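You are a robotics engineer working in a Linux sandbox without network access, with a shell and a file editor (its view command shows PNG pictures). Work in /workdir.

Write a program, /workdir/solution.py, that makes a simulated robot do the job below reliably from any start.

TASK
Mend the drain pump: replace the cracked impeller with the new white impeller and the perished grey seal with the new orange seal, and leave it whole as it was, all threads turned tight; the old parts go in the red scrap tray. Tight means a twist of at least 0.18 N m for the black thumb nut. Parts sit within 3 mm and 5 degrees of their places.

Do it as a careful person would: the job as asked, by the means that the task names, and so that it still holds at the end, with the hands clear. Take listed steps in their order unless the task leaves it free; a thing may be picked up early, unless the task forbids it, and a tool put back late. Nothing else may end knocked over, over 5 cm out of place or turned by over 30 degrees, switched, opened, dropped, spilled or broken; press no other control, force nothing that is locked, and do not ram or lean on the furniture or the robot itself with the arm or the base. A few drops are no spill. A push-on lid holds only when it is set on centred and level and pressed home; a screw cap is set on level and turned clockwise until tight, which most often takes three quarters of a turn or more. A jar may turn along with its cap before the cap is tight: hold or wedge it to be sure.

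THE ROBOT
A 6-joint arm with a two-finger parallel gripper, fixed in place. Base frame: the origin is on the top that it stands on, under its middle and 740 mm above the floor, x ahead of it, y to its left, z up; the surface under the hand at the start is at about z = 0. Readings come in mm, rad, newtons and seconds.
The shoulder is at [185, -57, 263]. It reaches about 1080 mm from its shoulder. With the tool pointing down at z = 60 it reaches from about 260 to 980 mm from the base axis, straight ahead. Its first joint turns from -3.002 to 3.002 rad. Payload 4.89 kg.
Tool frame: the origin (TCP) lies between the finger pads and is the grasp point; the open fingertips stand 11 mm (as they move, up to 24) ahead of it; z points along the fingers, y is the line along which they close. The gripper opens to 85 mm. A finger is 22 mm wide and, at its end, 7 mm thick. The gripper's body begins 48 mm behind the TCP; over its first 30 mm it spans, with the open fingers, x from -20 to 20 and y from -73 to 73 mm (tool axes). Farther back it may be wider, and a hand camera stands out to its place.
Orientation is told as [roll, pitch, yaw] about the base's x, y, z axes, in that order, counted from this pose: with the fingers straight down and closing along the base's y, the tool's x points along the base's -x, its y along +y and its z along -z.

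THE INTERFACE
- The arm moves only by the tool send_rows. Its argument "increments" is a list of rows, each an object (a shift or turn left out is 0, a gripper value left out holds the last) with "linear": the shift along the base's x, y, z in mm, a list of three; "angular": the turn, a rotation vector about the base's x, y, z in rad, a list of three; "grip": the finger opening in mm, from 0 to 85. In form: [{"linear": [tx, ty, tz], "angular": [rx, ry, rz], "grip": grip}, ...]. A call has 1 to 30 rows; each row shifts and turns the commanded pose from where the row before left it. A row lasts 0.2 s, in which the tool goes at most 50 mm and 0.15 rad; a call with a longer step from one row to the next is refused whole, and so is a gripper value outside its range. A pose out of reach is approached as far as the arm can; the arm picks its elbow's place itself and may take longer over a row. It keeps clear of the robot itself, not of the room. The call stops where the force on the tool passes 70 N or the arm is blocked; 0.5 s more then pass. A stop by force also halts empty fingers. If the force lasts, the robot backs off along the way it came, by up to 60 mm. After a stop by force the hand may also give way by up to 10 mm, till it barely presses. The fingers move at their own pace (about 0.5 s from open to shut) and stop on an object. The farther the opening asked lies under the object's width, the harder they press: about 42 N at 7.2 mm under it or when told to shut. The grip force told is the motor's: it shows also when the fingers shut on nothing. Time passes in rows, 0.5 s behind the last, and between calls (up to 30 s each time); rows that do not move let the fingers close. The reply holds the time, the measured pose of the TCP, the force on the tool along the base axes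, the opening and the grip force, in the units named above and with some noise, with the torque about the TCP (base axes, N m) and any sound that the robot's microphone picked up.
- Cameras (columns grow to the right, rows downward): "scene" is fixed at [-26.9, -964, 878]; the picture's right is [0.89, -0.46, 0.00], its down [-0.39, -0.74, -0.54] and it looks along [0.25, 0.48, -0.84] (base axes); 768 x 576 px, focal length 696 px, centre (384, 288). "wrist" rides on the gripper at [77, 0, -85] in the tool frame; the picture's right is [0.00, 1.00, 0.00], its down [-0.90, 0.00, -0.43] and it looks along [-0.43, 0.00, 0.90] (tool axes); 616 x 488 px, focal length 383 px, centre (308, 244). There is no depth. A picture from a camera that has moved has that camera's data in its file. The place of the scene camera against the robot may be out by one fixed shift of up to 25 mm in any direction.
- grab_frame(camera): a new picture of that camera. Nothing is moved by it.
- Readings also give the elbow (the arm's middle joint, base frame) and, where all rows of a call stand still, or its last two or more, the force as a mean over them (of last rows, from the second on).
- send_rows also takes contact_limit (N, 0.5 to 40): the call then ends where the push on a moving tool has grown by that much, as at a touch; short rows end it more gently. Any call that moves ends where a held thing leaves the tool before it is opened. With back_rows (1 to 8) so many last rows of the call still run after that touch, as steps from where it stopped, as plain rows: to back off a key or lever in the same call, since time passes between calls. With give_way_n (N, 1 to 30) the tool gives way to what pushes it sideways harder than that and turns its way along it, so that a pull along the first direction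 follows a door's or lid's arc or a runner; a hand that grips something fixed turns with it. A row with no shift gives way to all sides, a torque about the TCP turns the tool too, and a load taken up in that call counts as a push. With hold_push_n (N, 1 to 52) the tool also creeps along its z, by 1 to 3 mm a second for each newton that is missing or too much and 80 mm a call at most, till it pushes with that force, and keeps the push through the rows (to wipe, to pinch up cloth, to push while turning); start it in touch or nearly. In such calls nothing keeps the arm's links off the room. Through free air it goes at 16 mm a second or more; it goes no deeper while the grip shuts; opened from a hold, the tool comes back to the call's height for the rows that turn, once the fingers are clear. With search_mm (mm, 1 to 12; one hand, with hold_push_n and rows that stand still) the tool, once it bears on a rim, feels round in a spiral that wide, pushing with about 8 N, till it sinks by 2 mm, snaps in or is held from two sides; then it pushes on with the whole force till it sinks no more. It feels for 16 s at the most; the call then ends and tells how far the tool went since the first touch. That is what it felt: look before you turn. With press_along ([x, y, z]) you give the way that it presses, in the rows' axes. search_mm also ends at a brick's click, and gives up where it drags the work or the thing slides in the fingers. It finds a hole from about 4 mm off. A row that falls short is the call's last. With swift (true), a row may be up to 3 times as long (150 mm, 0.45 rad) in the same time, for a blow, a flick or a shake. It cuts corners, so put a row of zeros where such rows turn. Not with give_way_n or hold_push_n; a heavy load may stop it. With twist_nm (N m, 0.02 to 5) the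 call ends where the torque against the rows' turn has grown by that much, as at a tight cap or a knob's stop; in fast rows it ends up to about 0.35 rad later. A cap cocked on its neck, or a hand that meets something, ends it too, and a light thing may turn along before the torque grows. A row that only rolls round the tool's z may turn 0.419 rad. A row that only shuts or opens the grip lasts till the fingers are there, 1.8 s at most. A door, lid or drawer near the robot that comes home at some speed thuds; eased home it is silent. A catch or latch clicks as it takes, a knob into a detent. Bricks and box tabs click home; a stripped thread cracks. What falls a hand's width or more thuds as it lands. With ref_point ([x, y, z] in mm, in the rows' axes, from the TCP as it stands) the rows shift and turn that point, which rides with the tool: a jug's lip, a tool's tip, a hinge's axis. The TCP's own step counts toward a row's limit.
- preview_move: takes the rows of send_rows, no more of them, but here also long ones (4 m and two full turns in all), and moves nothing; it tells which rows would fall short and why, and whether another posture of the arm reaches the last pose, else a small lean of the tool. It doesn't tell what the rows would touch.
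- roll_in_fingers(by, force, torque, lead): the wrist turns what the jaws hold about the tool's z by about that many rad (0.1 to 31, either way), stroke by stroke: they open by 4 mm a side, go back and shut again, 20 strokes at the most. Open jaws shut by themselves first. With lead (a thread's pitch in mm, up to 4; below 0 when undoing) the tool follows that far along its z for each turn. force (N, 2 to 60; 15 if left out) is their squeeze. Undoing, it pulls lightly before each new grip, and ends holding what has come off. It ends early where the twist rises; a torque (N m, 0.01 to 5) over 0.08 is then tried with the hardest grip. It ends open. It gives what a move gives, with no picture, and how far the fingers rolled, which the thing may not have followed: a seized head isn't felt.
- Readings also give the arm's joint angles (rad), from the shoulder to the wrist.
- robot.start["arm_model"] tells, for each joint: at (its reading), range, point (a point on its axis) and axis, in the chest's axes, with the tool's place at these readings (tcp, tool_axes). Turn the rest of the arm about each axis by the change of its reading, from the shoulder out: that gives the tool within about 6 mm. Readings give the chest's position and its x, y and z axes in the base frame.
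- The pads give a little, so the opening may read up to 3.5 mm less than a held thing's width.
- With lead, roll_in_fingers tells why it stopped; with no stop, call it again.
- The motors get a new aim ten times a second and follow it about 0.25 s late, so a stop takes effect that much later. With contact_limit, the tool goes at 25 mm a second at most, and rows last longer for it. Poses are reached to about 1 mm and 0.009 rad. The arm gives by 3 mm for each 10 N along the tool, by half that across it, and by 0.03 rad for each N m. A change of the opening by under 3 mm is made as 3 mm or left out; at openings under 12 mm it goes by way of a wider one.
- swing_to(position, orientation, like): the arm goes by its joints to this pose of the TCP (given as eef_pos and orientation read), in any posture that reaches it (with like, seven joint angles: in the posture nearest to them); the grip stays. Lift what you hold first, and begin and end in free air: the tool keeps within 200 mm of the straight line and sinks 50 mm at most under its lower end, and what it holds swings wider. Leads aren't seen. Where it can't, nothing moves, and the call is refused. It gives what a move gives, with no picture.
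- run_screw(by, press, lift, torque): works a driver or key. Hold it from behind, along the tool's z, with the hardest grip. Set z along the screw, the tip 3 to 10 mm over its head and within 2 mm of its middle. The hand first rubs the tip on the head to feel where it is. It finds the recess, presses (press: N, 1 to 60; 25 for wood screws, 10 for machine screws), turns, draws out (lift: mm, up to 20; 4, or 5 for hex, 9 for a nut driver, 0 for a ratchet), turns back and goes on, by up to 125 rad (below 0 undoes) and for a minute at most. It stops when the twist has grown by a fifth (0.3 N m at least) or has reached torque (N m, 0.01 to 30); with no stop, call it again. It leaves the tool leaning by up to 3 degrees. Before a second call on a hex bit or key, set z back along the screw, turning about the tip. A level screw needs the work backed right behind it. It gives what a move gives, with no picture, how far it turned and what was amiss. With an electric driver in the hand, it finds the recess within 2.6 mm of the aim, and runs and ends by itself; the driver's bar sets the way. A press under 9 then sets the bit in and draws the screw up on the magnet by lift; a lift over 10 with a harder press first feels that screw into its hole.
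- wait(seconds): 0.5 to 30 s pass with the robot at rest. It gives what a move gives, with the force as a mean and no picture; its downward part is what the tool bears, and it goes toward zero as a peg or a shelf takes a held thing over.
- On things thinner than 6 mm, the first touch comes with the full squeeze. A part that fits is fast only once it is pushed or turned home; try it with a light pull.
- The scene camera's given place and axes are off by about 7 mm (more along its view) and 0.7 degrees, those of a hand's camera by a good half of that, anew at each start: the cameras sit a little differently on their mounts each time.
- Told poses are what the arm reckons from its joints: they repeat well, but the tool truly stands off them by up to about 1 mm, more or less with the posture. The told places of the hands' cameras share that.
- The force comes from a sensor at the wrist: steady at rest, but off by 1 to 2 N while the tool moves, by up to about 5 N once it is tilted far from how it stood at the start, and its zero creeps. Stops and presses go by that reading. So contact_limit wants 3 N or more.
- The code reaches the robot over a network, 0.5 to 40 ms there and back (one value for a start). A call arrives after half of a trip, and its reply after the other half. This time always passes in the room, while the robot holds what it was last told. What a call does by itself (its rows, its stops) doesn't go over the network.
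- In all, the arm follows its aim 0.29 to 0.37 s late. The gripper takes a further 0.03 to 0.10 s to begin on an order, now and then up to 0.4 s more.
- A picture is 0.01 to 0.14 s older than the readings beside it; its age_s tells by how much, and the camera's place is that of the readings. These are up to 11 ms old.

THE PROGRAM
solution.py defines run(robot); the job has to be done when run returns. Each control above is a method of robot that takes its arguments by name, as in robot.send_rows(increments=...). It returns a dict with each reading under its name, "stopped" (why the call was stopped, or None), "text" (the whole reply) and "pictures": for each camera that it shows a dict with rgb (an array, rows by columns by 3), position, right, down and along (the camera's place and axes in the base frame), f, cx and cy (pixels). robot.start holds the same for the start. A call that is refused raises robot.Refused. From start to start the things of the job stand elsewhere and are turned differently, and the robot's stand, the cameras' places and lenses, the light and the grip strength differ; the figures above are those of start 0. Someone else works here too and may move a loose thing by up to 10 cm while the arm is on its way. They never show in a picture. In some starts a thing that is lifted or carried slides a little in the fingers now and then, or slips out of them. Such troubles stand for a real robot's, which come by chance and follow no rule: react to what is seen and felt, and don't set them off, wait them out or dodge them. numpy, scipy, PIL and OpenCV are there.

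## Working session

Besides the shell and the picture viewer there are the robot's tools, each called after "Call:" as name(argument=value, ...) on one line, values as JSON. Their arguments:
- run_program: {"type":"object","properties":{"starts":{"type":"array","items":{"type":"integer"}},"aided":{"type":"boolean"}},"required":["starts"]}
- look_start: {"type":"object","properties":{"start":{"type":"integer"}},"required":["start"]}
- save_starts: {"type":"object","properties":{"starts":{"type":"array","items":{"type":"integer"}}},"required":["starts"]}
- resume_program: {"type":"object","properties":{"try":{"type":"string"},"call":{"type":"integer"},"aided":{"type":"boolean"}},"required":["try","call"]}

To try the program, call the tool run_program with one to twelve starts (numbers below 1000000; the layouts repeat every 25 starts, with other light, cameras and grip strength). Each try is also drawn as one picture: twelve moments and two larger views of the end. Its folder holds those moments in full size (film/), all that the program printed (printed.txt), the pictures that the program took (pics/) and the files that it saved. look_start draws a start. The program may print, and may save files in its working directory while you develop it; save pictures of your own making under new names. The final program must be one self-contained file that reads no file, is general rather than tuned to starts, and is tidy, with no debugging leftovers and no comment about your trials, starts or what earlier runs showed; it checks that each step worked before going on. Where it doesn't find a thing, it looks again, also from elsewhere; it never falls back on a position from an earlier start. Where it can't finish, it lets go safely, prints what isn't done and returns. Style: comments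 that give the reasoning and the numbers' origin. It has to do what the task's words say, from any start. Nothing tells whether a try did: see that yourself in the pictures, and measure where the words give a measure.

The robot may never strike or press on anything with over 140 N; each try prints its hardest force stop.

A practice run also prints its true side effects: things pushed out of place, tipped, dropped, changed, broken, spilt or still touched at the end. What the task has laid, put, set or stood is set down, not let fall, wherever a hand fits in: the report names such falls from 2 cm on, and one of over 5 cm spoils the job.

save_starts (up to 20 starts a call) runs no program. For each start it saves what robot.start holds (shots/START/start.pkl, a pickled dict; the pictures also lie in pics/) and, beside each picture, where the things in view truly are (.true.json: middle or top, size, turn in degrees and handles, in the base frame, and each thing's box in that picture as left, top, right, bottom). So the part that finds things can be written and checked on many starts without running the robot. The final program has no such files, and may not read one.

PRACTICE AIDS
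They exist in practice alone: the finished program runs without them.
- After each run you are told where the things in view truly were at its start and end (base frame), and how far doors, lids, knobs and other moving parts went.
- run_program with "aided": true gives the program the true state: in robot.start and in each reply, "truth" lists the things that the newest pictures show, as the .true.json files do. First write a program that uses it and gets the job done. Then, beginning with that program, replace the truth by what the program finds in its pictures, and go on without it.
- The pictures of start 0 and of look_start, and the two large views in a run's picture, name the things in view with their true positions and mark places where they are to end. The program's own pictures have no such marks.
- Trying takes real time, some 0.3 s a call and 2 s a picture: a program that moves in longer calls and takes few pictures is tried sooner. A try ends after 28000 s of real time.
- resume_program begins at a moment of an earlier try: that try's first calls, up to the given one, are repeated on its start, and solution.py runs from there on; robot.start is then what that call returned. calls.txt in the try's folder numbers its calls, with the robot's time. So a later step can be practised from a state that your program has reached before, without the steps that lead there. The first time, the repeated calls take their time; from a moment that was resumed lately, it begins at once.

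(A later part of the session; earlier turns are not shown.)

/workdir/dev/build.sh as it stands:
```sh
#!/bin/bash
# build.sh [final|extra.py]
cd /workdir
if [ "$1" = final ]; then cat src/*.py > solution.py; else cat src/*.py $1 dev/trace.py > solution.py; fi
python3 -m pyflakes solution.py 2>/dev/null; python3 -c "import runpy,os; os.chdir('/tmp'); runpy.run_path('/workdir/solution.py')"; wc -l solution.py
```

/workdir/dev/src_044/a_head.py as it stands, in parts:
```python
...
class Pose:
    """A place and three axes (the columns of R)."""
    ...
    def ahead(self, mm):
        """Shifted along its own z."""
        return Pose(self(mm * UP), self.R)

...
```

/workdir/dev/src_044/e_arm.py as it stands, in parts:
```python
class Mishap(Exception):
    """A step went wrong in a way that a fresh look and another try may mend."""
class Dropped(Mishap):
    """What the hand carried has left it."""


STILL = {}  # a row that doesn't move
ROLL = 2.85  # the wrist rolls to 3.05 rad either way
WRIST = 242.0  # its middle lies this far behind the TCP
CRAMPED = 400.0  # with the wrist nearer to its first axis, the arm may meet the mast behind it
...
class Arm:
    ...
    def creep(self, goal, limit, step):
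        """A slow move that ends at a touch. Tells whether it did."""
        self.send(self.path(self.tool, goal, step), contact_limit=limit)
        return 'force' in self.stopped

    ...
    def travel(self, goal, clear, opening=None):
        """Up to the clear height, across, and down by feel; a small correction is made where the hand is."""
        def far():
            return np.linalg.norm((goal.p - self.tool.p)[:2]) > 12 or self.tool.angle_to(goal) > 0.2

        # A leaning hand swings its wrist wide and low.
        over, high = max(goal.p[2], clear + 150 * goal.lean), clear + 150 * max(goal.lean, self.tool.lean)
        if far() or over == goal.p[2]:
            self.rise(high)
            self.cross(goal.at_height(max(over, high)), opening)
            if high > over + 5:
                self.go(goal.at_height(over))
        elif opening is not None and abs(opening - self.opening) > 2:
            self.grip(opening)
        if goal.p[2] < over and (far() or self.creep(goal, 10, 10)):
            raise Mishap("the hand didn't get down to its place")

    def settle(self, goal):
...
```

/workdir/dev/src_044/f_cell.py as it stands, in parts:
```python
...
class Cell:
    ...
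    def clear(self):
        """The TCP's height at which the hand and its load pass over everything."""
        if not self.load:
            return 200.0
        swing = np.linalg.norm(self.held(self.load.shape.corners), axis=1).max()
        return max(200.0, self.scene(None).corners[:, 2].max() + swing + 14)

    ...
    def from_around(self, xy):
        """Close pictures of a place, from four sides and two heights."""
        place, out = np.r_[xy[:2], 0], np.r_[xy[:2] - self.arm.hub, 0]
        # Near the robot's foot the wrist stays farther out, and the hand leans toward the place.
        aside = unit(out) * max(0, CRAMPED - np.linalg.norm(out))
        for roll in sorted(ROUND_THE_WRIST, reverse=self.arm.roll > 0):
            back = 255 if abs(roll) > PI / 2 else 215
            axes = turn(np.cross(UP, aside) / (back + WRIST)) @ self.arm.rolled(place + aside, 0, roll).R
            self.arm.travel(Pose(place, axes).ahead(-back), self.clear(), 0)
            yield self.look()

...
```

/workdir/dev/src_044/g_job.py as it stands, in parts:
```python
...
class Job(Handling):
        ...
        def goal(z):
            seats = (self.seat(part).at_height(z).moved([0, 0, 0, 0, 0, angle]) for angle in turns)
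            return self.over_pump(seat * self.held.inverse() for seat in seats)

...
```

```bash
cd /workdir && awk '$1>=262 && $1<=345' runs/045_start10/log.txt | grep -v "picture\|  [0-9]*r .*contact_limit" | grep -n "hunt\|TRUTH\|!\|>\|reach" | cut -c1-250 | head -40; for s in 10 3 20; do echo == $s; grep -m1 -B5 "! locate" runs/045_start$s/log.txt | cut -c1-300; done
```

```text
2: 262  475.7 w1183      TRUTH grey pump chamber [([143.0, -410.0, 312.0], -164.0, 41)]
4: 263  480.4 w1194      TRUTH grey pump chamber [([141.0, -410.0, 212.0], -164.0, 40)]
6: 264  482.3 w1197      TRUTH grey pump chamber [([20.0, -295.0, 28.0], -93.0, 136)]
9: 265  483.8 w1199  > record chamber loose <137.9 -397.3 176.4 y-2.856 l0.705>
10: 265  483.8 w1199 > locate chamber
17: 275  501.0 w1272  = hunt None 0.00 cpu 39
22: 283  542.9 w1370  = hunt None 0.00 cpu 25
27: 291  579.9 w1467  = hunt None 0.00 cpu 31
32: 299  621.7 w1565  = hunt None 0.00 cpu 29
33: 300  652.4 w1618  . 9r [-10.1, -463.1, 254.2] [0.044, -0.021, 0.339] F[-0.2, 0.2, -0.7] Tz-0.01 g0.0/29 j-2.34   {'out of reach, approached as far as the arm can': "row 5 (row 5: the arm would meet the robot's body; short by 5.0 mm and 0.017 rad)
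35: 302  654.8 w1623  . 4r [43.6, -435.0, 253.7] [0.002, 0.004, 0.419] F[-0.1, 0.4, -0.3] Tz-0.01 g0.0/29 j-2.34   {'out of reach, approached as far as the arm can': "row 2 (row 2: the arm would meet the robot's body; short by 32.0 mm and 0.07 rad)"}
36: 303  655.7 w1625  . 5r [43.8, -435.1, 253.7] [0.004, 0.004, 0.419] F[0.0, 0.5, -0.2] Tz-0.01 g0.0/29 j-2.33   {'out of reach, approached as far as the arm can': "row 1 (row 1: the arm would meet the robot's body; short by 34.0 mm and 0.087 rad)"}
37: 305  656.6 w1628  . 16r [43.8, -435.1, 253.8] [0.004, 0.004, 0.419] F[0.1, 0.5, -0.4] Tz-0.01 g0.0/28 j-2.33   {'out of reach, approached as far as the arm can': "row 1 (row 1: the arm would meet the robot's body; short by 10.0 mm and 0.122 rad)"
39: 307  659.8 w1634  . 15r [70.5, -414.6, 239.2] [-0.004, -0.005, -0.113] F[0.3, 0.7, -0.5] Tz0.00 g0.0/29 j-1.76   {'out of reach, approached as far as the arm can': "row 6 (row 6: the arm would meet the robot's body; short by 7.0 mm and 0.105 rad)
40: 308  660.7 w1636  . 12r [70.6, -414.7, 239.2] [-0.004, -0.005, -0.113] F[0.2, 0.7, -0.6] Tz-0.01 g0.0/29 j-1.76   {'out of reach, approached as far as the arm can': "row 1 (row 1: the arm would meet the robot's body; short by 14.0 mm and 0.122 ra
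41: 310  661.6 w1638  . 23r [70.6, -414.7, 239.2] [-0.004, -0.005, -0.122] F[0.0, 0.7, -0.1] Tz0.00 g0.0/28 j-1.76   {'out of reach, approached as far as the arm can': "row 1 (row 1: the arm would meet the robot's body; short by 6.0 mm and 0.122 rad)
43: 312  665.4 w1645  . 22r [80.7, -400.5, 229.9] [0.002, 0.007, -1.142] F[0.0, -0.1, -0.5] Tz-0.01 g0.0/28 j-0.72   {'out of reach, approached as far as the arm can': "row 9 (row 9: the arm would meet the robot's body; short by 3.0 mm and 0.07 rad)"
44: 313  666.3 w1646  . 16r [80.8, -400.5, 229.8] [0.002, 0.007, -1.14] F[0.0, 0.1, -0.6] Tz0.00 g0.0/29 j-0.72   {'out of reach, approached as far as the arm can': "row 1 (row 1: the arm would meet the robot's body; short by 10.0 mm and 0.122 rad)"}
45: 315  667.2 w1649  . 27r [80.8, -400.5, 229.8] [0.002, 0.007, -1.14] F[0.1, -0.1, -0.6] Tz-0.01 g0.0/29 j-0.72   {'out of reach, approached as far as the arm can': "row 1 (row 1: the arm would meet the robot's body; short by 6.0 mm and 0.14 rad)"}
47: 317  671.4 w1657  . 26r [86.9, -392.6, 239.0] [0.005, -0.003, -2.356] F[-0.1, 0.1, -0.5] Tz-0.02 g0.0/28 j0.50   {'out of reach, approached as far as the arm can': "row 11 (row 11: the arm would meet the robot's body; short by 6.0 mm and 0.14 rad
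48: 318  672.3 w1659  . 18r [86.9, -392.6, 239.0] [0.005, -0.003, -2.354] F[0.1, 0.3, -0.3] Tz-0.02 g0.0/28 j0.50   {'out of reach, approached as far as the arm can': "row 1 (row 1: the arm would meet the robot's body; short by 9.0 mm and 0.14 rad)"}
49: 319  672.3 w1670  = hunt <32.2 -282.3 61.3 y1.230 l0.762>v 0.89 cpu 9
50: 320  682.8 w1686  . 18r [86.9, -392.6, 239.0] [0.005, -0.003, -2.354] F[-0.2, 0.4, -0.4] Tz-0.01 g0.0/28 j0.50   {'out of reach, approached as far as the arm can': "row 1 (row 1: the arm would meet the robot's body; short by 6.0 mm and 0.122 rad)
52: 322  687.0 w1693  . 17r [91.1, -364.3, 245.5] [-0.002, -0.005, 2.777] F[0.3, 0.3, -0.6] Tz-0.01 g0.0/29 j1.65   {'out of reach, approached as far as the arm can': "row 11 (row 11: the arm would meet the robot's body; short by 6.0 mm and 0.14 rad)
53: 323  687.9 w1695  . 10r [91.1, -364.3, 245.5] [-0.002, -0.004, 2.777] F[0.3, 0.3, -0.6] Tz-0.01 g0.0/29 j1.65   {'out of reach, approached as far as the arm can': "row 1 (row 1: the arm would meet the robot's body; short by 11.0 mm and 0.105 rad)
54: 325  688.8 w1697  . 8r [91.1, -364.3, 245.5] [-0.002, -0.004, 2.777] F[0.2, 0.3, -0.6] Tz-0.02 g0.0/28 j1.65   {'out of reach, approached as far as the arm can': "row 1 (row 1: the arm would meet the robot's body; short by 14.0 mm and 0.087 rad)"
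56: 327  691.6 w1702  . 6r [90.9, -350.6, 238.6] [-0.004, 0.0, -2.995] F[-0.5, 0.5, -0.4] Tz-0.01 g0.0/28 j1.12   {'out of reach, approached as far as the arm can': "row 4 (row 4: the arm would meet the robot's body; short by 15.0 mm and 0.105 rad)"}
57: 328  692.5 w1703  . 4r [91.1, -350.6, 238.7] [-0.004, 0.0, -2.997] F[-0.5, 0.5, -0.2] Tz-0.01 g0.0/28 j1.13   {'out of reach, approached as far as the arm can': "row 1 (row 1: the arm would meet the robot's body; short by 30.0 mm and 0.087 rad)"}
58: 328  692.5 w1703 ! locate Mishap("the hand didn't get down to its place")
59: 328  692.5 w1703 > recover Mishap
60: 328  692.5 w1703  > withdraw 
62: 329  693.6 w1705  > survey 
68: 338  710.5 w1729   > follow pump View
69: 338  710.5 w1729    = fit (View) Shape <231.5 -446.3 0.0 y-1.546 l0.000> -> (<232.1 -446.3 0.0 y-1.541 l0.000>, 0.89)
71: 338  710.5 w1729   > follow scrap tray View
72: 338  710.5 w1729    = fit (View) Shape <211.4 -689.9 9.0 y1.550 l0.000> -> (<211.6 -690.0 9.0 y1.549 l0.000>, 0.83)
74: 338  710.5 w1729   > follow first thumb nut View
75: 338  710.5 w1729    = fit (View) Shape <348.8 -318.0 9.0 y1.570 l0.000> -> (<349.0 -317.4 9.0 y1.571 l0.000>, 0.98)
77: 338  710.5 w1729   > follow second thumb nut View
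78: 338  710.5 w1729    = fit (View) Shape <344.1 -582.2 9.0 y-1.573 l0.000> -> (<344.1 -581.9 9.0 y-1.572 l0.000>, 0.94)
== 10
 324  687.9 w1696  . picture wrist
 325  688.8 w1697  . 8r [91.1, -364.3, 245.5] [-0.002, -0.004, 2.777] F[0.2, 0.3, -0.6] Tz-0.02 g0.0/28 j1.65   {'out of reach, approached as far as the arm can': "row 1 (row 1: the arm would meet the robot's body; short by 14.0 mm and 0.087 rad)"}
 326  690.1 w1699  . 3r [145.3, -355.9, 245.2] [0.0, 0.002, 2.922] F[-0.8, 0.3, -0.3] Tz-0.02 g0.0/29 j1.65   
 327  691.6 w1702  . 6r [90.9, -350.6, 238.6] [-0.004, 0.0, -2.995] F[-0.5, 0.5, -0.4] Tz-0.01 g0.0/28 j1.12   {'out of reach, approached as far as the arm can': "row 4 (row 4: the arm would meet the robot's body; short by 15.0 mm and 0.105 rad)"}
 328  692.5 w1703  . 4r [91.1, -350.6, 238.7] [-0.004, 0.0, -2.997] F[-0.5, 0.5, -0.2] Tz-0.01 g0.0/28 j1.13   {'out of reach, approached as far as the arm can': "row 1 (row 1: the arm would meet the robot's body; short by 30.0 mm and 0.087 rad)"}
 328  692.5 w1703 ! locate Mishap("the hand didn't get down to its place")
== 3
 199  408.4 w1018  . picture wrist
 200  409.4 w1020  . 13r [91.6, -367.4, 252.2] [-0.016, -0.031, 2.096] F[0.7, 0.8, -0.4] Tz0.00 g0.0/34 j2.34   {'out of reach, approached as far as the arm can': "row 1 (row 1: the arm would meet the robot's body; short by 4.0 mm and 0.105 rad)"}
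 201  410.6 w1022  . 3r [145.2, -359.1, 252.3] [-0.002, 0.0, 2.237] F[-0.3, 0.6, -0.1] Tz0.00 g0.0/35 j2.33   
 202  413.7 w1027  . 12r [107.7, -362.6, 222.0] [-0.002, 0.002, -2.615] F[0.5, 0.5, -0.2] Tz-0.01 g0.0/35 j0.80   
 203  414.6 w1029  . 4r [91.7, -364.4, 221.4] [-0.035, 0.016, -2.648] F[0.2, 0.6, 0.0] Tz0.00 g0.0/35 j0.80   {'out of reach, approached as far as the arm can': "row 1 (row 1: the arm would meet the robot's body; short by 4.0 mm and 0.017 rad)"}
 203  414.6 w1029 ! locate Mishap("the hand didn't get down to its place")
== 20
 238  484.6 w1184  . picture wrist
 239  485.5 w1186  . 16r [90.9, -366.3, 251.5] [0.002, 0.0, 0.471] F[0.9, 0.3, 0.7] Tz-0.01 g0.0/30 j-2.33   {'out of reach, approached as far as the arm can': "row 1 (row 1: the arm would meet the robot's body; short by 5.0 mm and 0.105 rad)"}
 240  486.7 w1188  . 3r [145.5, -357.5, 251.6] [0.004, 0.002, 0.615] F[1.1, 0.4, -0.2] Tz0.00 g0.0/31 j-2.32   
 241  489.5 w1192  . 14r [90.0, -354.8, 235.3] [-0.007, 0.003, -0.683] F[0.5, -0.2, 0.7] Tz-0.01 g0.0/31 j-1.19   {'out of reach, approached as far as the arm can': "row 11 (row 11: the arm would meet the robot's body; short by 6.0 mm and 0.14 rad)"}
 242  490.3 w1194  . 7r [90.2, -354.8, 235.3] [-0.009, 0.003, -0.681] F[0.3, -0.3, 0.5] Tz-0.01 g0.0/31 j-1.19   {'out of reach, approached as far as the arm can': "row 1 (row 1: the arm would meet the robot's body; short by 13.0 mm and 0.105 rad)"}
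 242  490.3 w1194 ! locate Mishap("the hand didn't get down to its place")
```

```bash
cd /workdir && sed -n '/^class Hunt/,$p' src/d_search.py; grep -n "^BOX" src/*.py
```

```text
class Hunt:
    """The search of several close views for a part that may lie any way up.

    possible tells of a pose whether the part can lie so.
    """

    def __init__(self, views, kind, possible):
        self.views, self.kind, self.possible = views, kind, possible
        self.radius = kind.core.corners[:, 0].max()
        self.step = 0.12 * self.radius  # in mm, and about as many pixels
        self.edges = [self.edge_maps(view) for view in views]
        self.pose, self.merit = None, 0.0

    def edge_maps(self, view):
        """For twelve directions, one map under another: how near an edge of the part's colour runs that way."""
        coloured = cv2.dilate(view.mask(self.kind.colour), np.ones((7, 7), np.uint8))
        brush = cv2.getStructuringElement(cv2.MORPH_ELLIPSE, (round(1.8 * self.step) | 1,) * 2)
        maps = (np.maximum(0, view.edge_field(0.1) @ way[:2]) ** 2 * coloured for way in compass(12).astype(np.float32))
        return np.vstack([cv2.GaussianBlur(cv2.dilate(m, brush), (0, 0), 0.45 * self.step) for m in maps])

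    def scores(self, shape, pose, spots):
        """For each view, how well its maps bear out the shape when it is slid by each of the spots."""
        for view, edges, slid in zip(self.views, self.edges, spots):
            _, pixels, normals = view.outline(shape, pose, blocked=False)
            ways = np.round(np.arctan2(normals[:, 1], normals[:, 0]) * 12 / PI) % 12
            pixels = (pixels + np.outer(ways, [0, len(view.rgb)]))[::len(pixels) // 60 + 1]
            yield sample(edges, pixels + slid[:, None]).mean(1) if len(pixels) >= 12 else np.zeros(len(slid))

    def guesses(self, middle):
        """Slides the part's round core through a box in all attitudes. Gives the best few at two places."""
        sides = (np.arange(-side / 2, side / 2 + self.step, self.step) for side in BOX)
        shifts = np.stack(np.meshgrid(*sides), -1).reshape(-1, 3)
        # Shifts that fall on the same spot of a picture are scored once.
        slid = (np.round((view.project(middle + shifts) - view.project(middle)) / self.step) for view in self.views)
        spots, indices = zip(*(np.unique(steps * self.step, axis=0, return_inverse=True) for steps in slid))

        def score(pose):
            return sum(seen[index.ravel()] for seen, index in zip(self.scores(self.kind.core, pose, spots), indices))

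        poses = [Pose(middle, axes).ahead(-self.kind.top / 2) for axes in ATTITUDES]
        scores = np.array([score(pose) for pose in poses]) / len(self.views)
        for _ in range(2):
            if scores.max() < 0.38:
                return
            near = np.linalg.norm((shifts - shifts[scores.max(0).argmax()])[:, :2], axis=1) < 1.5 * self.radius
            for k in np.argsort(-scores[:, near].max(1))[:5]:
                yield Pose(poses[k].p + shifts[near][scores[k, near].argmax()], poses[k].R)
            scores[:, near] = 0

    def pursue(self, guess):
        """Fits the core to a guess, and turns it about its axis till the rest of the shape fits best."""
        # A guess may be tilted by 0.25 rad, which puts a large part's rim far off.
        reaches = np.geomspace(2 + 0.3 * self.radius, 2, 7)
        pose, _ = fit(self.views, self.kind.core, guess, (3, 3, 3, 0.2, 0.2, 0.2), reaches=reaches)
        angles = np.arange(0, self.kind.period + 1e-9, 4 / self.kind.radius)
        poses = (pose * upright((0, 0), 0, angle) for angle in angles)
        pose = max(poses, key=lambda p: sum(self.scores(self.kind.shape, p, np.zeros((len(self.views), 1, 2))))[0])
        self.weigh(pose)
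        if self.kind.period > PI:  # the chamber's ears fit either way round
            self.weigh(pose * upright((0, 0), 0, PI))

    def weigh(self, guess):
        pose, _ = fit(self.views, self.kind.shape, guess, (2, 2, 2, 0.1, 0.1, 0.1))
        merit = evidence(self.views, self.kind.shape, pose)
        if merit > self.merit and self.possible(pose):
            self.pose, self.merit = pose, merit

    def through(self, middles):
        """Searches the boxes round these points in turn. Gives the part's pose, or None.

        The evidence for a part comes to 0.55 and more; clutter gives 0.35 at the most.
        """
        for middle in middles:
            for guess in self.guesses(middle):
                self.pursue(guess)
            if self.merit > 0.5:
                break
        if self.pose is None:
            return None
        # A fit may have caught the wrong ones of like edges, so it is begun anew from all round.
        for guess in self.guesses(self.kind.middle(self.pose)):
            self.pursue(guess)
        self.weigh(self.pose.ahead(self.kind.top) * Pose([0, 0, 0], FLIP))
        for nudge in np.diag([3, 3, 4, 0.15, 0.15, 0.15]):
            self.weigh(self.pose.moved(nudge))
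            self.weigh(self.pose.moved(-nudge))
        return self.pose if self.merit > 0.42 else None
src/d_search.py:228:BOX = np.array([80.0, 80.0, 28.0])  # within this, a thing's picture shifts but hardly changes
```

```bash
cd /workdir && python3 - <<'E'
p='src/e_arm.py'; s=open(p).read()
s=s.replace('''    """What the hand carried has left it."""
''','''    """What the hand carried has left it."""


class OutOfReach(Mishap):
    """The arm has gone as far toward a place as it can."""
''')
s=s.replace('''        if goal.p[2] < over and (far() or self.creep(goal, 10, 10)):
            raise Mishap("the hand didn't get down to its place")
''','''        if goal.p[2] < over:
            if far():
                raise OutOfReach("the hand didn't get over its place")
            if self.creep(goal, 10, 10):
                raise Mishap('the hand met something on its way down')
''')
open(p,'w').write(s)
p='src/f_cell.py'; s=open(p).read()
s=s.replace('''        """Close pictures of a place, from four sides and two heights."""''','''        """Close pictures of a place, from four sides and two heights, or from as near as the arm gets."""''')
s=s.replace('''            self.arm.travel(Pose(place, axes).ahead(-back), self.clear(), 0)
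''','''            with contextlib.suppress(OutOfReach):
                self.arm.travel(Pose(place, axes).ahead(-back), self.clear(), 0)
''')
open(p,'w').write(s)
E
awk 'length>120' src/*.py; grep -n -B12 -A3 "close_on Mishap" runs/045_start22/log.txt | cut -c1-260 | head -30; grep -n "HARNESS drop" runs/045_start10/log.txt; awk 'NR>=335 && NR<=350' runs/045_start10/calls.txt | cut -c1-150
```

```text
468- 198  353.0 w 869     . picture wrist
469- 198  353.0 w 869     > follow chamber View
470- 198  353.0 w 869      = fit (View) Shape <50.3 -423.5 69.4 y2.082 l0.001>v -> (<49.5 -423.6 69.4 y2.089 l0.001>v, 0.69)
471- 198  353.0 w 870      = fit (View) Shape <49.4 -423.5 69.4 y2.082 l0.001>v -> (<49.5 -423.6 69.4 y2.089 l0.001>v, 0.69)
472- 198  353.0 w 870     < follow True
473- 198  353.0 w 870    < line_up View
474- 198  353.0 w 870    > close_on chamber Grasp <55.9 -419.9 55.4 y-2.624 l0.890>v <49.5 -423.6 69.4 y2.089 l0.001>v
475- 198  353.0 w 870     > lower <55.9 -419.9 55.4 y-2.624 l0.890>v
476- 199  355.1 w 872      . 7r [61.0, -417.2, 60.8] [-0.005, -0.885, -2.623] F[0.4, 0.2, -1.8] Tz0.05 g83.0/0 j0.95  {'contact_limit': 5.0} 
477- 200  356.1 w 873      . 2r [58.9, -418.5, 58.7] [0.002, -0.892, -2.619] F[-0.2, 0.1, -2.2] Tz0.07 g83.0/0 j0.93  {'contact_limit': 5.0} 
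478- 201  357.6 w 874      . 4r [59.1, -418.3, 57.5] [0.002, -0.892, -2.619] F[-0.3, 0.2, -2.5] Tz0.09 g83.0/0 j0.93  {'contact_limit': 5.0} 
479- 201  357.6 w 874     < lower False
480: 201  357.6 w 874    ! close_on Mishap("the hand doesn't get to the chamber")
481- 201  357.6 w 874   ! pick_up Mishap("the hand doesn't get to the chamber")
482- 201  357.6 w 874  ! fetch Mishap("the hand doesn't get to the chamber")
483- 201  357.6 w 874 ! put_on Mishap("the hand doesn't get to the chamber")
419: 161  288.8 w 762  HARNESS drop
712: 265  483.8 w1199  HARNESS drop
335 706.4 s send_rows
336 706.4 s grab_frame
337 710.5 s send_rows
338 710.5 s grab_frame
339 712.8 s send_rows
340 713.9 s send_rows
341 713.9 s grab_frame
342 717.2 s send_rows
343 717.2 s grab_frame
344 720.5 s send_rows
345 720.5 s grab_frame
346 723.8 s send_rows
347 723.8 s grab_frame
348 755.7 s send_rows
349 755.7 s grab_frame
350 759.0 s send_rows
```

```bash
cd /workdir && dev/build.sh dev/h3.py
```

```text
1970 solution.py
```

Call:
run_program(starts=[10,3,35,60,38,49], aided=true)

```text
start 10: the program ran to its end; ended at 896 s after 402 calls; force stops 0; side effects: none; picture: runs/046_start10/film.png
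truly, at the start (base frame, mm): pump motor middle [232.0, -447.0, 70.0], turned -89.0 degrees; new orange seal middle [368.0, -440.0, 15.0], turned -121.0 degrees; grey pump chamber middle [218.0, -448.0, 110.0], turned -89.0 degrees; new white impeller middle [400.0, -210.0, 21.0], turned 61.0 degrees; black thumb nut middle [231.0, -393.0, 126.0], turned -89.0 degrees; black thumb nut middle [233.0, -501.0, 126.0], turned -89.0 degrees; tray top [211.0, -691.0, 13.0], turned -91.0 degrees; red scrap tray middle [211.0, -691.0, 23.0], turned -91.0 degrees; pump repair board middle [266.0, -482.0, 5.0], turned -91.0 degrees
truly, at the end (base frame, mm): pump motor middle [232.0, -447.0, 70.0], turned -89.0 degrees; new orange seal middle [368.0, -440.0, 15.0], turned -121.0 degrees; grey pump chamber middle [16.0, -287.0, 28.0], turned -75.0 degrees; new white impeller middle [400.0, -210.0, 21.0], turned 61.0 degrees; black thumb nut middle [345.0, -582.0, 18.0], turned 154.0 degrees; black thumb nut middle [348.0, -319.0, 18.0], turned 36.0 degrees; cracked impeller middle [232.0, -447.0, 100.0], turned -89.0 degrees; perished grey seal middle [232.0, -447.0, 81.0], turned -89.0 degrees; tray top [211.0, -691.0, 13.0], turned -91.0 degrees; drain pump leaflet middle [535.0, -458.0, 133.0], turned -91.0 degrees
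HARNESS drop call 164
tilt 2.12
HARNESS drop call 282
Stopped: the chamber is nowhere to be seen. Not done: locate; tilt; fit; drop; locate; tilt; fit.
t 896 wall 1999 cpu 253 calls 402

start 3: the program ran to its end; ended at 1205 s after 705 calls; force stops 0; side effects: wp chamber was dropped, not set down; picture: runs/046_start3/film.png
truly, at the start (base frame, mm): pump motor middle [266.0, -504.0, 70.0], turned -108.0 degrees; new orange seal middle [340.0, -340.0, 15.0], turned -110.0 degrees; grey pump chamber middle [253.0, -500.0, 110.0], turned -108.0 degrees; new white impeller middle [190.0, -361.0, 21.0], turned -116.0 degrees; black thumb nut middle [283.0, -452.0, 126.0], turned -108.0 degrees; black thumb nut middle [250.0, -555.0, 126.0], turned -108.0 degrees; tray top [216.0, -738.0, 13.0], turned -94.0 degrees
truly, at the end (base frame, mm): pump motor middle [266.0, -504.0, 70.0], turned -108.0 degrees; new orange seal middle [340.0, -339.0, 15.0], turned -110.0 degrees; grey pump chamber middle [253.0, -499.0, 110.0], turned -108.0 degrees; new white impeller middle [190.0, -361.0, 21.0], turned -116.0 degrees; black thumb nut middle [107.0, -421.0, 9.0], turned -117.0 degrees; black thumb nut middle [355.0, -647.0, 18.0], turned -55.0 degrees; cracked impeller middle [266.0, -504.0, 100.0], turned -108.0 degrees; tray top [216.0, -738.0, 13.0], turned -94.0 degrees; pump repair board middle [282.0, -533.0, 5.0], turned -94.0 degrees; drain pump leaflet middle [552.0, -531.0, 133.0], turned -94.0 degrees; red scrap tray middle [216.0, -738.0, 23.0], turned -94.0 degrees
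HARNESS drop call 164
tilt 0.00
HARNESS drop call 225
tilt 0.00
Mishap: the picture doesn't show the chamber.
Mishap: the hand doesn't get to the chamber.
HARNESS drop call 531
tilt 2.13
Mishap: the picture doesn't show the chamber.
The pump is mended.
t 1205 wall 2502 cpu 223 calls 705

start 35: the program ran to its end; ended at 729 s after 317 calls; force stops 0; side effects: wp chamber on the floor; picture: runs/046_start35/film.png
truly, at the start (base frame, mm): pump motor middle [232.0, -447.0, 70.0], turned -89.0 degrees; new orange seal middle [368.0, -440.0, 15.0], turned -121.0 degrees; grey pump chamber middle [218.0, -448.0, 110.0], turned -89.0 degrees; new white impeller middle [400.0, -210.0, 21.0], turned 61.0 degrees; black thumb nut middle [231.0, -393.0, 126.0], turned -89.0 degrees; black thumb nut middle [233.0, -501.0, 126.0], turned -89.0 degrees; tray top [211.0, -691.0, 13.0], turned -91.0 degrees
truly, at the end (base frame, mm): pump motor middle [232.0, -447.0, 70.0], turned -89.0 degrees; new orange seal middle [368.0, -440.0, 15.0], turned -121.0 degrees; new white impeller middle [400.0, -210.0, 21.0], turned 61.0 degrees; black thumb nut middle [348.0, -320.0, 18.0], turned 34.0 degrees; black thumb nut middle [338.0, -584.0, 18.0], turned 37.0 degrees; cracked impeller middle [232.0, -447.0, 100.0], turned -89.0 degrees; perished grey seal middle [232.0, -447.0, 81.0], turned -89.0 degrees; tray top [211.0, -691.0, 13.0], turned -91.0 degrees; drain pump leaflet middle [535.0, -458.0, 133.0], turned -91.0 degrees
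HARNESS drop call 162
Stopped: the chamber is nowhere to be seen. Not done: locate; tilt; fit; drop; locate; tilt; fit; drop; locate; tilt; fit.
t 729 wall 1580 cpu 234 calls 317

start 60: the program ran to its end; ended at 691 s after 433 calls; force stops 0; side effects: wp chamber was dropped, not set down; picture: runs/046_start60/film.png
truly, at the start (base frame, mm): pump motor middle [232.0, -447.0, 70.0], turned -89.0 degrees; new orange seal middle [368.0, -440.0, 15.0], turned -121.0 degrees; grey pump chamber middle [218.0, -448.0, 110.0], turned -89.0 degrees; new white impeller middle [400.0, -210.0, 21.0], turned 61.0 degrees; black thumb nut middle [231.0, -393.0, 126.0], turned -89.0 degrees; black thumb nut middle [233.0, -501.0, 126.0], turned -89.0 degrees; tray top [211.0, -691.0, 13.0], turned -91.0 degrees; drain pump leaflet middle [535.0, -458.0, 133.0], turned -91.0 degrees; pump repair board middle [266.0, -482.0, 5.0], turned -91.0 degrees
truly, at the end (base frame, mm): pump motor middle [232.0, -447.0, 70.0], turned -89.0 degrees; new orange seal middle [368.0, -440.0, 15.0], turned -121.0 degrees; grey pump chamber middle [219.0, -447.0, 110.0], turned -89.0 degrees; new white impeller middle [400.0, -210.0, 21.0], turned 61.0 degrees; black thumb nut middle [344.0, -584.0, 18.0], turned 34.0 degrees; black thumb nut middle [348.0, -320.0, 18.0], turned 33.0 degrees; cracked impeller middle [232.0, -447.0, 100.0], turned -89.0 degrees; tray top [211.0, -691.0, 13.0], turned -91.0 degrees; pump repair board middle [266.0, -482.0, 5.0], turned -91.0 degrees; drain pump leaflet middle [535.0, -458.0, 133.0], turned -91.0 degrees; red scrap tray middle [211.0, -691.0, 23.0], turned -91.0 degrees
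HARNESS drop call 152
tilt 0.00
HARNESS drop call 210
tilt 0.00
HARNESS drop call 328
tilt 0.00
The pump is mended.
t 691 wall 1488 cpu 52 calls 433

start 38: the program ran to its end; ended at 761 s after 355 calls; force stops 0; side effects: wp chamber on the floor; picture: runs/046_start38/film.png
truly, at the start (base frame, mm): pump motor middle [279.0, -423.0, 70.0], turned -113.0 degrees; new orange seal middle [371.0, -241.0, 15.0], turned 9.0 degrees; grey pump chamber middle [266.0, -418.0, 110.0], turned -113.0 degrees; new white impeller middle [133.0, -392.0, 21.0], turned -17.0 degrees; black thumb nut middle [300.0, -374.0, 126.0], turned -113.0 degrees; black thumb nut middle [257.0, -473.0, 126.0], turned -113.0 degrees; tray top [226.0, -691.0, 13.0], turned -88.0 degrees; red scrap tray middle [226.0, -691.0, 23.0], turned -88.0 degrees; pump repair board middle [270.0, -479.0, 5.0], turned -88.0 degrees
truly, at the end (base frame, mm): pump motor middle [279.0, -423.0, 70.0], turned -113.0 degrees; new orange seal middle [371.0, -241.0, 15.0], turned 9.0 degrees; new white impeller middle [133.0, -392.0, 21.0], turned -17.0 degrees; black thumb nut middle [354.0, -628.0, 18.0], turned -54.0 degrees; black thumb nut middle [371.0, -543.0, 18.0], turned -55.0 degrees; cracked impeller middle [279.0, -423.0, 100.0], turned -113.0 degrees; perished grey seal middle [279.0, -423.0, 81.0], turned -113.0 degrees; tray top [226.0, -691.0, 13.0], turned -88.0 degrees; drain pump leaflet middle [547.0, -376.0, 133.0], turned -86.0 degrees
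HARNESS drop call 158
tilt 0.17
HARNESS drop call 219
Stopped: the chamber is nowhere to be seen. Not done: locate; tilt; fit; drop; locate; tilt; fit.
t 761 wall 1705 cpu 234 calls 355

start 49: the program ran to its end; ended at 581 s after 324 calls; force stops 0; side effects: wp chamber was dropped, not set down; picture: runs/046_start49/film.png
truly, at the start (base frame, mm): pump motor middle [289.0, -543.0, 70.0], turned -82.0 degrees; new orange seal middle [408.0, -333.0, 15.0], turned 26.0 degrees; grey pump chamber middle [276.0, -545.0, 110.0], turned -82.0 degrees; new white impeller middle [141.0, -550.0, 21.0], turned 120.0 degrees; black thumb nut middle [282.0, -490.0, 126.0], turned -82.0 degrees; black thumb nut middle [296.0, -597.0, 126.0], turned -82.0 degrees; tray top [205.0, -750.0, 13.0], turned -95.0 degrees; drain pump leaflet middle [555.0, -521.0, 133.0], turned -93.0 degrees; pump repair board middle [273.0, -545.0, 5.0], turned -95.0 degrees
truly, at the end (base frame, mm): pump motor middle [289.0, -543.0, 70.0], turned -82.0 degrees; new orange seal middle [408.0, -333.0, 15.0], turned 26.0 degrees; grey pump chamber middle [277.0, -545.0, 110.0], turned -82.0 degrees; new white impeller middle [141.0, -550.0, 21.0], turned 120.0 degrees; black thumb nut middle [346.0, -695.0, 18.0], turned 156.0 degrees; black thumb nut middle [254.0, -390.0, 18.0], turned 6.0 degrees; cracked impeller middle [289.0, -543.0, 100.0], turned -82.0 degrees; tray top [205.0, -750.0, 13.0], turned -95.0 degrees; pump repair board middle [273.0, -545.0, 5.0], turned -95.0 degrees; drain pump leaflet middle [555.0, -521.0, 133.0], turned -93.0 degrees; red scrap tray middle [205.0, -750.0, 23.0], turned -95.0 degrees
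HARNESS drop call 164
tilt 0.00
HARNESS drop call 223
tilt 0.00
HARNESS drop call 281
tilt 0.18
The pump is mended.
t 581 wall 1274 cpu 48 calls 324
```

```bash
cd /workdir && dev/build.sh final && awk '$1>=282' runs/046_start10/log.txt | grep -B1 "picture\|hunt" | grep -v "picture\|^--" | cut -c1-110 | head -70
```

```text
1865 solution.py
 285  533.4 w1180  . 3r [139.8, -399.0, 255.0] [-0.005, 0.002, 0.637] F[-0.4, 0.0, -0.5] Tz0.02 g0.0/33 j-2.35
 287  536.7 w1186  . 13r [139.9, -399.0, 215.4] [0.003, 0.0, -0.908] F[0.3, 0.3, -0.4] Tz0.02 g0.0/33 j-0.80  
 289  540.0 w1191  . 13r [139.9, -398.8, 215.7] [0.002, 0.0, -2.508] F[0.4, 0.5, 0.1] Tz0.01 g0.0/33 j0.80   
 291  543.3 w1197  . 13r [140.0, -398.7, 255.7] [0.0, 0.002, 2.231] F[-0.2, 0.5, -1.0] Tz-0.02 g0.0/33 j2.34  
 292  543.3 w1235  = hunt None 0.00 cpu 37
 296  577.7 w1284  . 5r [87.4, -390.2, 254.4] [0.0, 0.002, 2.089] F[-0.7, 0.8, -0.7] Tz0.00 g0.0/32 j2.34   {'
 301  582.3 w1292  . 6r [89.1, -384.9, 237.8] [0.0, -0.004, 2.726] F[0.3, 0.4, -1.4] Tz0.00 g0.0/33 j1.71   {'
 306  587.5 w1302  . 10r [91.9, -381.5, 227.7] [0.0, 0.0, -2.539] F[-0.4, 0.3, -0.1] Tz0.00 g0.0/33 j0.69   {'
 311  593.1 w1313  . 12r [91.2, -381.0, 238.5] [-0.004, -0.002, -1.278] F[0.3, 0.3, -0.7] Tz0.00 g0.0/33 j-0.5
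 312  593.1 w1327  = hunt None 0.00 cpu 13
 313  609.8 w1350  . 15r [100.3, -595.2, 255.5] [0.007, -0.004, 0.621] F[0.1, 1.3, 0.2] Tz0.00 g0.0/32 j-2.35 
 315  613.1 w1357  . 13r [100.0, -595.2, 214.8] [-0.004, 0.003, -0.929] F[0.2, 0.9, -0.6] Tz0.00 g0.0/33 j-0.8
 317  616.4 w1363  . 13r [100.0, -595.3, 214.6] [-0.005, 0.002, -2.532] F[0.0, 0.2, -0.6] Tz0.00 g0.0/33 j0.80
 319  619.7 w1369  . 13r [100.2, -595.2, 255.5] [0.005, -0.004, 2.205] F[0.0, 0.7, -1.2] Tz0.00 g0.0/32 j2.35 
 320  619.7 w1403  = hunt None 0.00 cpu 24
 321  646.4 w1442  . 10r [335.6, -358.3, 255.0] [-0.004, 0.002, 2.712] F[0.1, 0.5, -0.8] Tz0.00 g0.0/33 j2.35 
 323  649.7 w1449  . 13r [335.7, -358.5, 214.8] [0.009, 0.002, -2.012] F[-0.2, 0.7, -0.6] Tz0.02 g0.0/33 j0.79
 325  653.0 w1455  . 13r [335.8, -358.5, 214.5] [-0.004, -0.003, -0.414] F[-0.6, 0.6, -0.3] Tz-0.01 g0.0/32 j-
 327  656.3 w1461  . 13r [335.5, -358.3, 256.4] [-0.002, 0.0, 1.133] F[0.4, 0.7, -0.3] Tz-0.01 g0.0/33 j-2.35 
 328  656.3 w1491  = hunt None 0.00 cpu 28
 329  686.1 w1537  . 6r [295.9, -555.6, 254.6] [0.003, 0.002, 0.958] F[-0.6, 1.1, -0.2] Tz-0.01 g0.0/33 j-2.35
 331  689.4 w1543  . 13r [296.3, -553.8, 214.3] [0.0, 0.0, -0.59] F[-0.4, 0.6, -0.8] Tz0.00 g0.0/33 j-0.80   
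 333  692.7 w1550  . 13r [296.1, -554.4, 216.0] [-0.002, -0.002, -2.192] F[-0.4, 0.9, 0.1] Tz0.00 g0.0/33 j0.8
 335  696.0 w1557  . 13r [296.2, -555.3, 255.2] [0.0, -0.002, 2.538] F[-0.7, 0.6, -0.4] Tz-0.02 g0.0/32 j2.35 
 336  696.0 w1592  = hunt None 0.00 cpu 34
 340  732.4 w1650  . 4r [-42.2, -550.3, 255.1] [-0.002, -0.005, 1.943] F[-0.5, 0.9, -0.6] Tz-0.01 g0.0/33 j2.3
 345  738.8 w1662  . 4r [-6.0, -555.8, 215.3] [-0.001, 0.005, -2.732] F[-0.3, 0.3, -1.0] Tz-0.01 g0.0/33 j0.80
 350  745.2 w1673  . 4r [-6.2, -554.9, 215.0] [0.003, -0.003, -1.129] F[-0.1, 0.6, -0.3] Tz-0.03 g0.0/32 j-0.8
 355  751.6 w1685  . 4r [-41.5, -550.4, 255.4] [0.0, -0.002, 0.358] F[0.1, 0.6, 0.7] Tz-0.02 g0.0/32 j-2.35   
 356  751.6 w1694  = hunt None 0.00 cpu 9
 357  764.5 w1716  . 17r [358.7, -184.6, 250.4] [0.182, -0.078, 1.447] F[-0.3, 0.1, -0.8] Tz0.00 g0.0/32 j-2.3
 360  769.6 w1726  . 3r [355.8, -183.8, 210.1] [0.098, 0.197, -0.092] F[-0.6, 0.2, -1.0] Tz-0.02 g0.0/34 j-0.7
 364  775.6 w1737  . 3r [355.1, -182.8, 210.1] [-0.195, 0.091, -1.703] F[-0.3, 0.2, -0.5] Tz-0.01 g0.0/33 j0.8
 367  780.0 w1745  . 13r [359.1, -185.3, 250.0] [-0.091, -0.18, 3.042] F[-0.3, 0.4, -0.3] Tz-0.02 g0.0/33 j2.3
 368  780.0 w1757  = hunt None 0.00 cpu 11
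 369  796.0 w1781  . 18r [232.1, -746.8, 255.2] [0.0, -0.002, 2.417] F[-0.3, 0.8, -0.3] Tz-0.01 g0.0/33 j2.35 
 371  799.3 w1787  . 13r [232.0, -746.8, 215.5] [0.0, 0.0, -2.323] F[0.1, 1.0, 0.0] Tz0.00 g0.0/33 j0.80   
 373  802.6 w1793  . 13r [231.9, -746.8, 215.2] [0.002, -0.002, -0.723] F[-0.6, 0.6, 0.3] Tz0.00 g0.0/33 j-0.8
 375  805.9 w1799  . 13r [232.1, -746.8, 255.0] [0.0, -0.002, 0.831] F[-0.7, 0.5, 0.1] Tz-0.03 g0.0/33 j-2.35 
 376  805.9 w1818  = hunt None 0.00 cpu 18
 377  826.7 w1852  . 8r [-44.0, -734.1, 255.3] [0.002, 0.005, 0.454] F[0.1, 0.2, 0.2] Tz-0.02 g0.0/33 j-2.35  
 379  830.0 w1858  . 13r [-44.0, -735.6, 214.4] [-0.002, 0.003, -1.089] F[0.2, 0.7, 0.1] Tz0.00 g0.0/34 j-0.80
 381  833.3 w1863  . 13r [-43.6, -734.9, 214.4] [-0.001, -0.004, -2.691] F[-0.6, 0.2, -0.4] Tz-0.01 g0.0/32 j0
 383  836.6 w1868  . 13r [-43.7, -734.8, 255.7] [-0.002, -0.003, 2.038] F[0.5, -0.1, -0.7] Tz-0.03 g0.0/33 j2.
 384  836.6 w1877  = hunt None 0.00 cpu 8
 385  848.6 w1898  . 13r [435.4, -698.3, 254.7] [0.007, 0.0, 2.682] F[-0.6, 0.2, -0.3] Tz-0.01 g0.0/33 j2.35  
 387  851.9 w1904  . 13r [436.9, -699.1, 214.5] [-0.005, 0.002, -2.044] F[-0.8, 0.0, -0.1] Tz-0.01 g0.0/33 j0.
 389  855.2 w1911  . 13r [435.4, -698.6, 214.8] [0.0, 0.003, -0.445] F[0.2, 0.3, 0.2] Tz-0.03 g0.0/33 j-0.80  
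 391  858.6 w1918  . 13r [436.3, -698.9, 254.2] [0.004, 0.0, 1.1] F[-0.3, 0.4, -0.6] Tz-0.04 g0.0/34 j-2.35   
 392  858.6 w1933  = hunt None 0.00 cpu 15
 393  877.0 w1961  . 15r [511.8, -198.1, 256.0] [-0.002, 0.002, 1.667] F[-0.5, 1.0, -0.4] Tz-0.03 g0.0/33 j-2.
 395  880.3 w1968  . 13r [512.1, -199.5, 215.0] [-0.002, -0.003, 0.11] F[0.4, 0.6, 0.5] Tz0.00 g0.0/33 j-0.80 
 397  883.6 w1974  . 13r [512.6, -198.6, 215.0] [0.0, -0.004, -1.492] F[-0.3, 0.8, -0.2] Tz-0.01 g0.0/33 j0.81
 399  886.9 w1979  . 13r [512.5, -198.4, 254.6] [0.002, 0.002, -3.04] F[-0.5, 0.9, 0.0] Tz-0.02 g0.0/32 j2.35 
 400  886.9 w1986  = hunt None 0.00 cpu 6
```

```bash
cd /workdir && rm -rf dev/src_047 && cp -r src dev/src_047 && dev/build.sh final && cp solution.py dev/final_047.py && grep -n -i "harness\|_log\|pickle\|open(\|truth\|trial\|earlier run\|start [0-9]" solution.py; awk 'length>120' solution.py
```

```text
1865 solution.py
```

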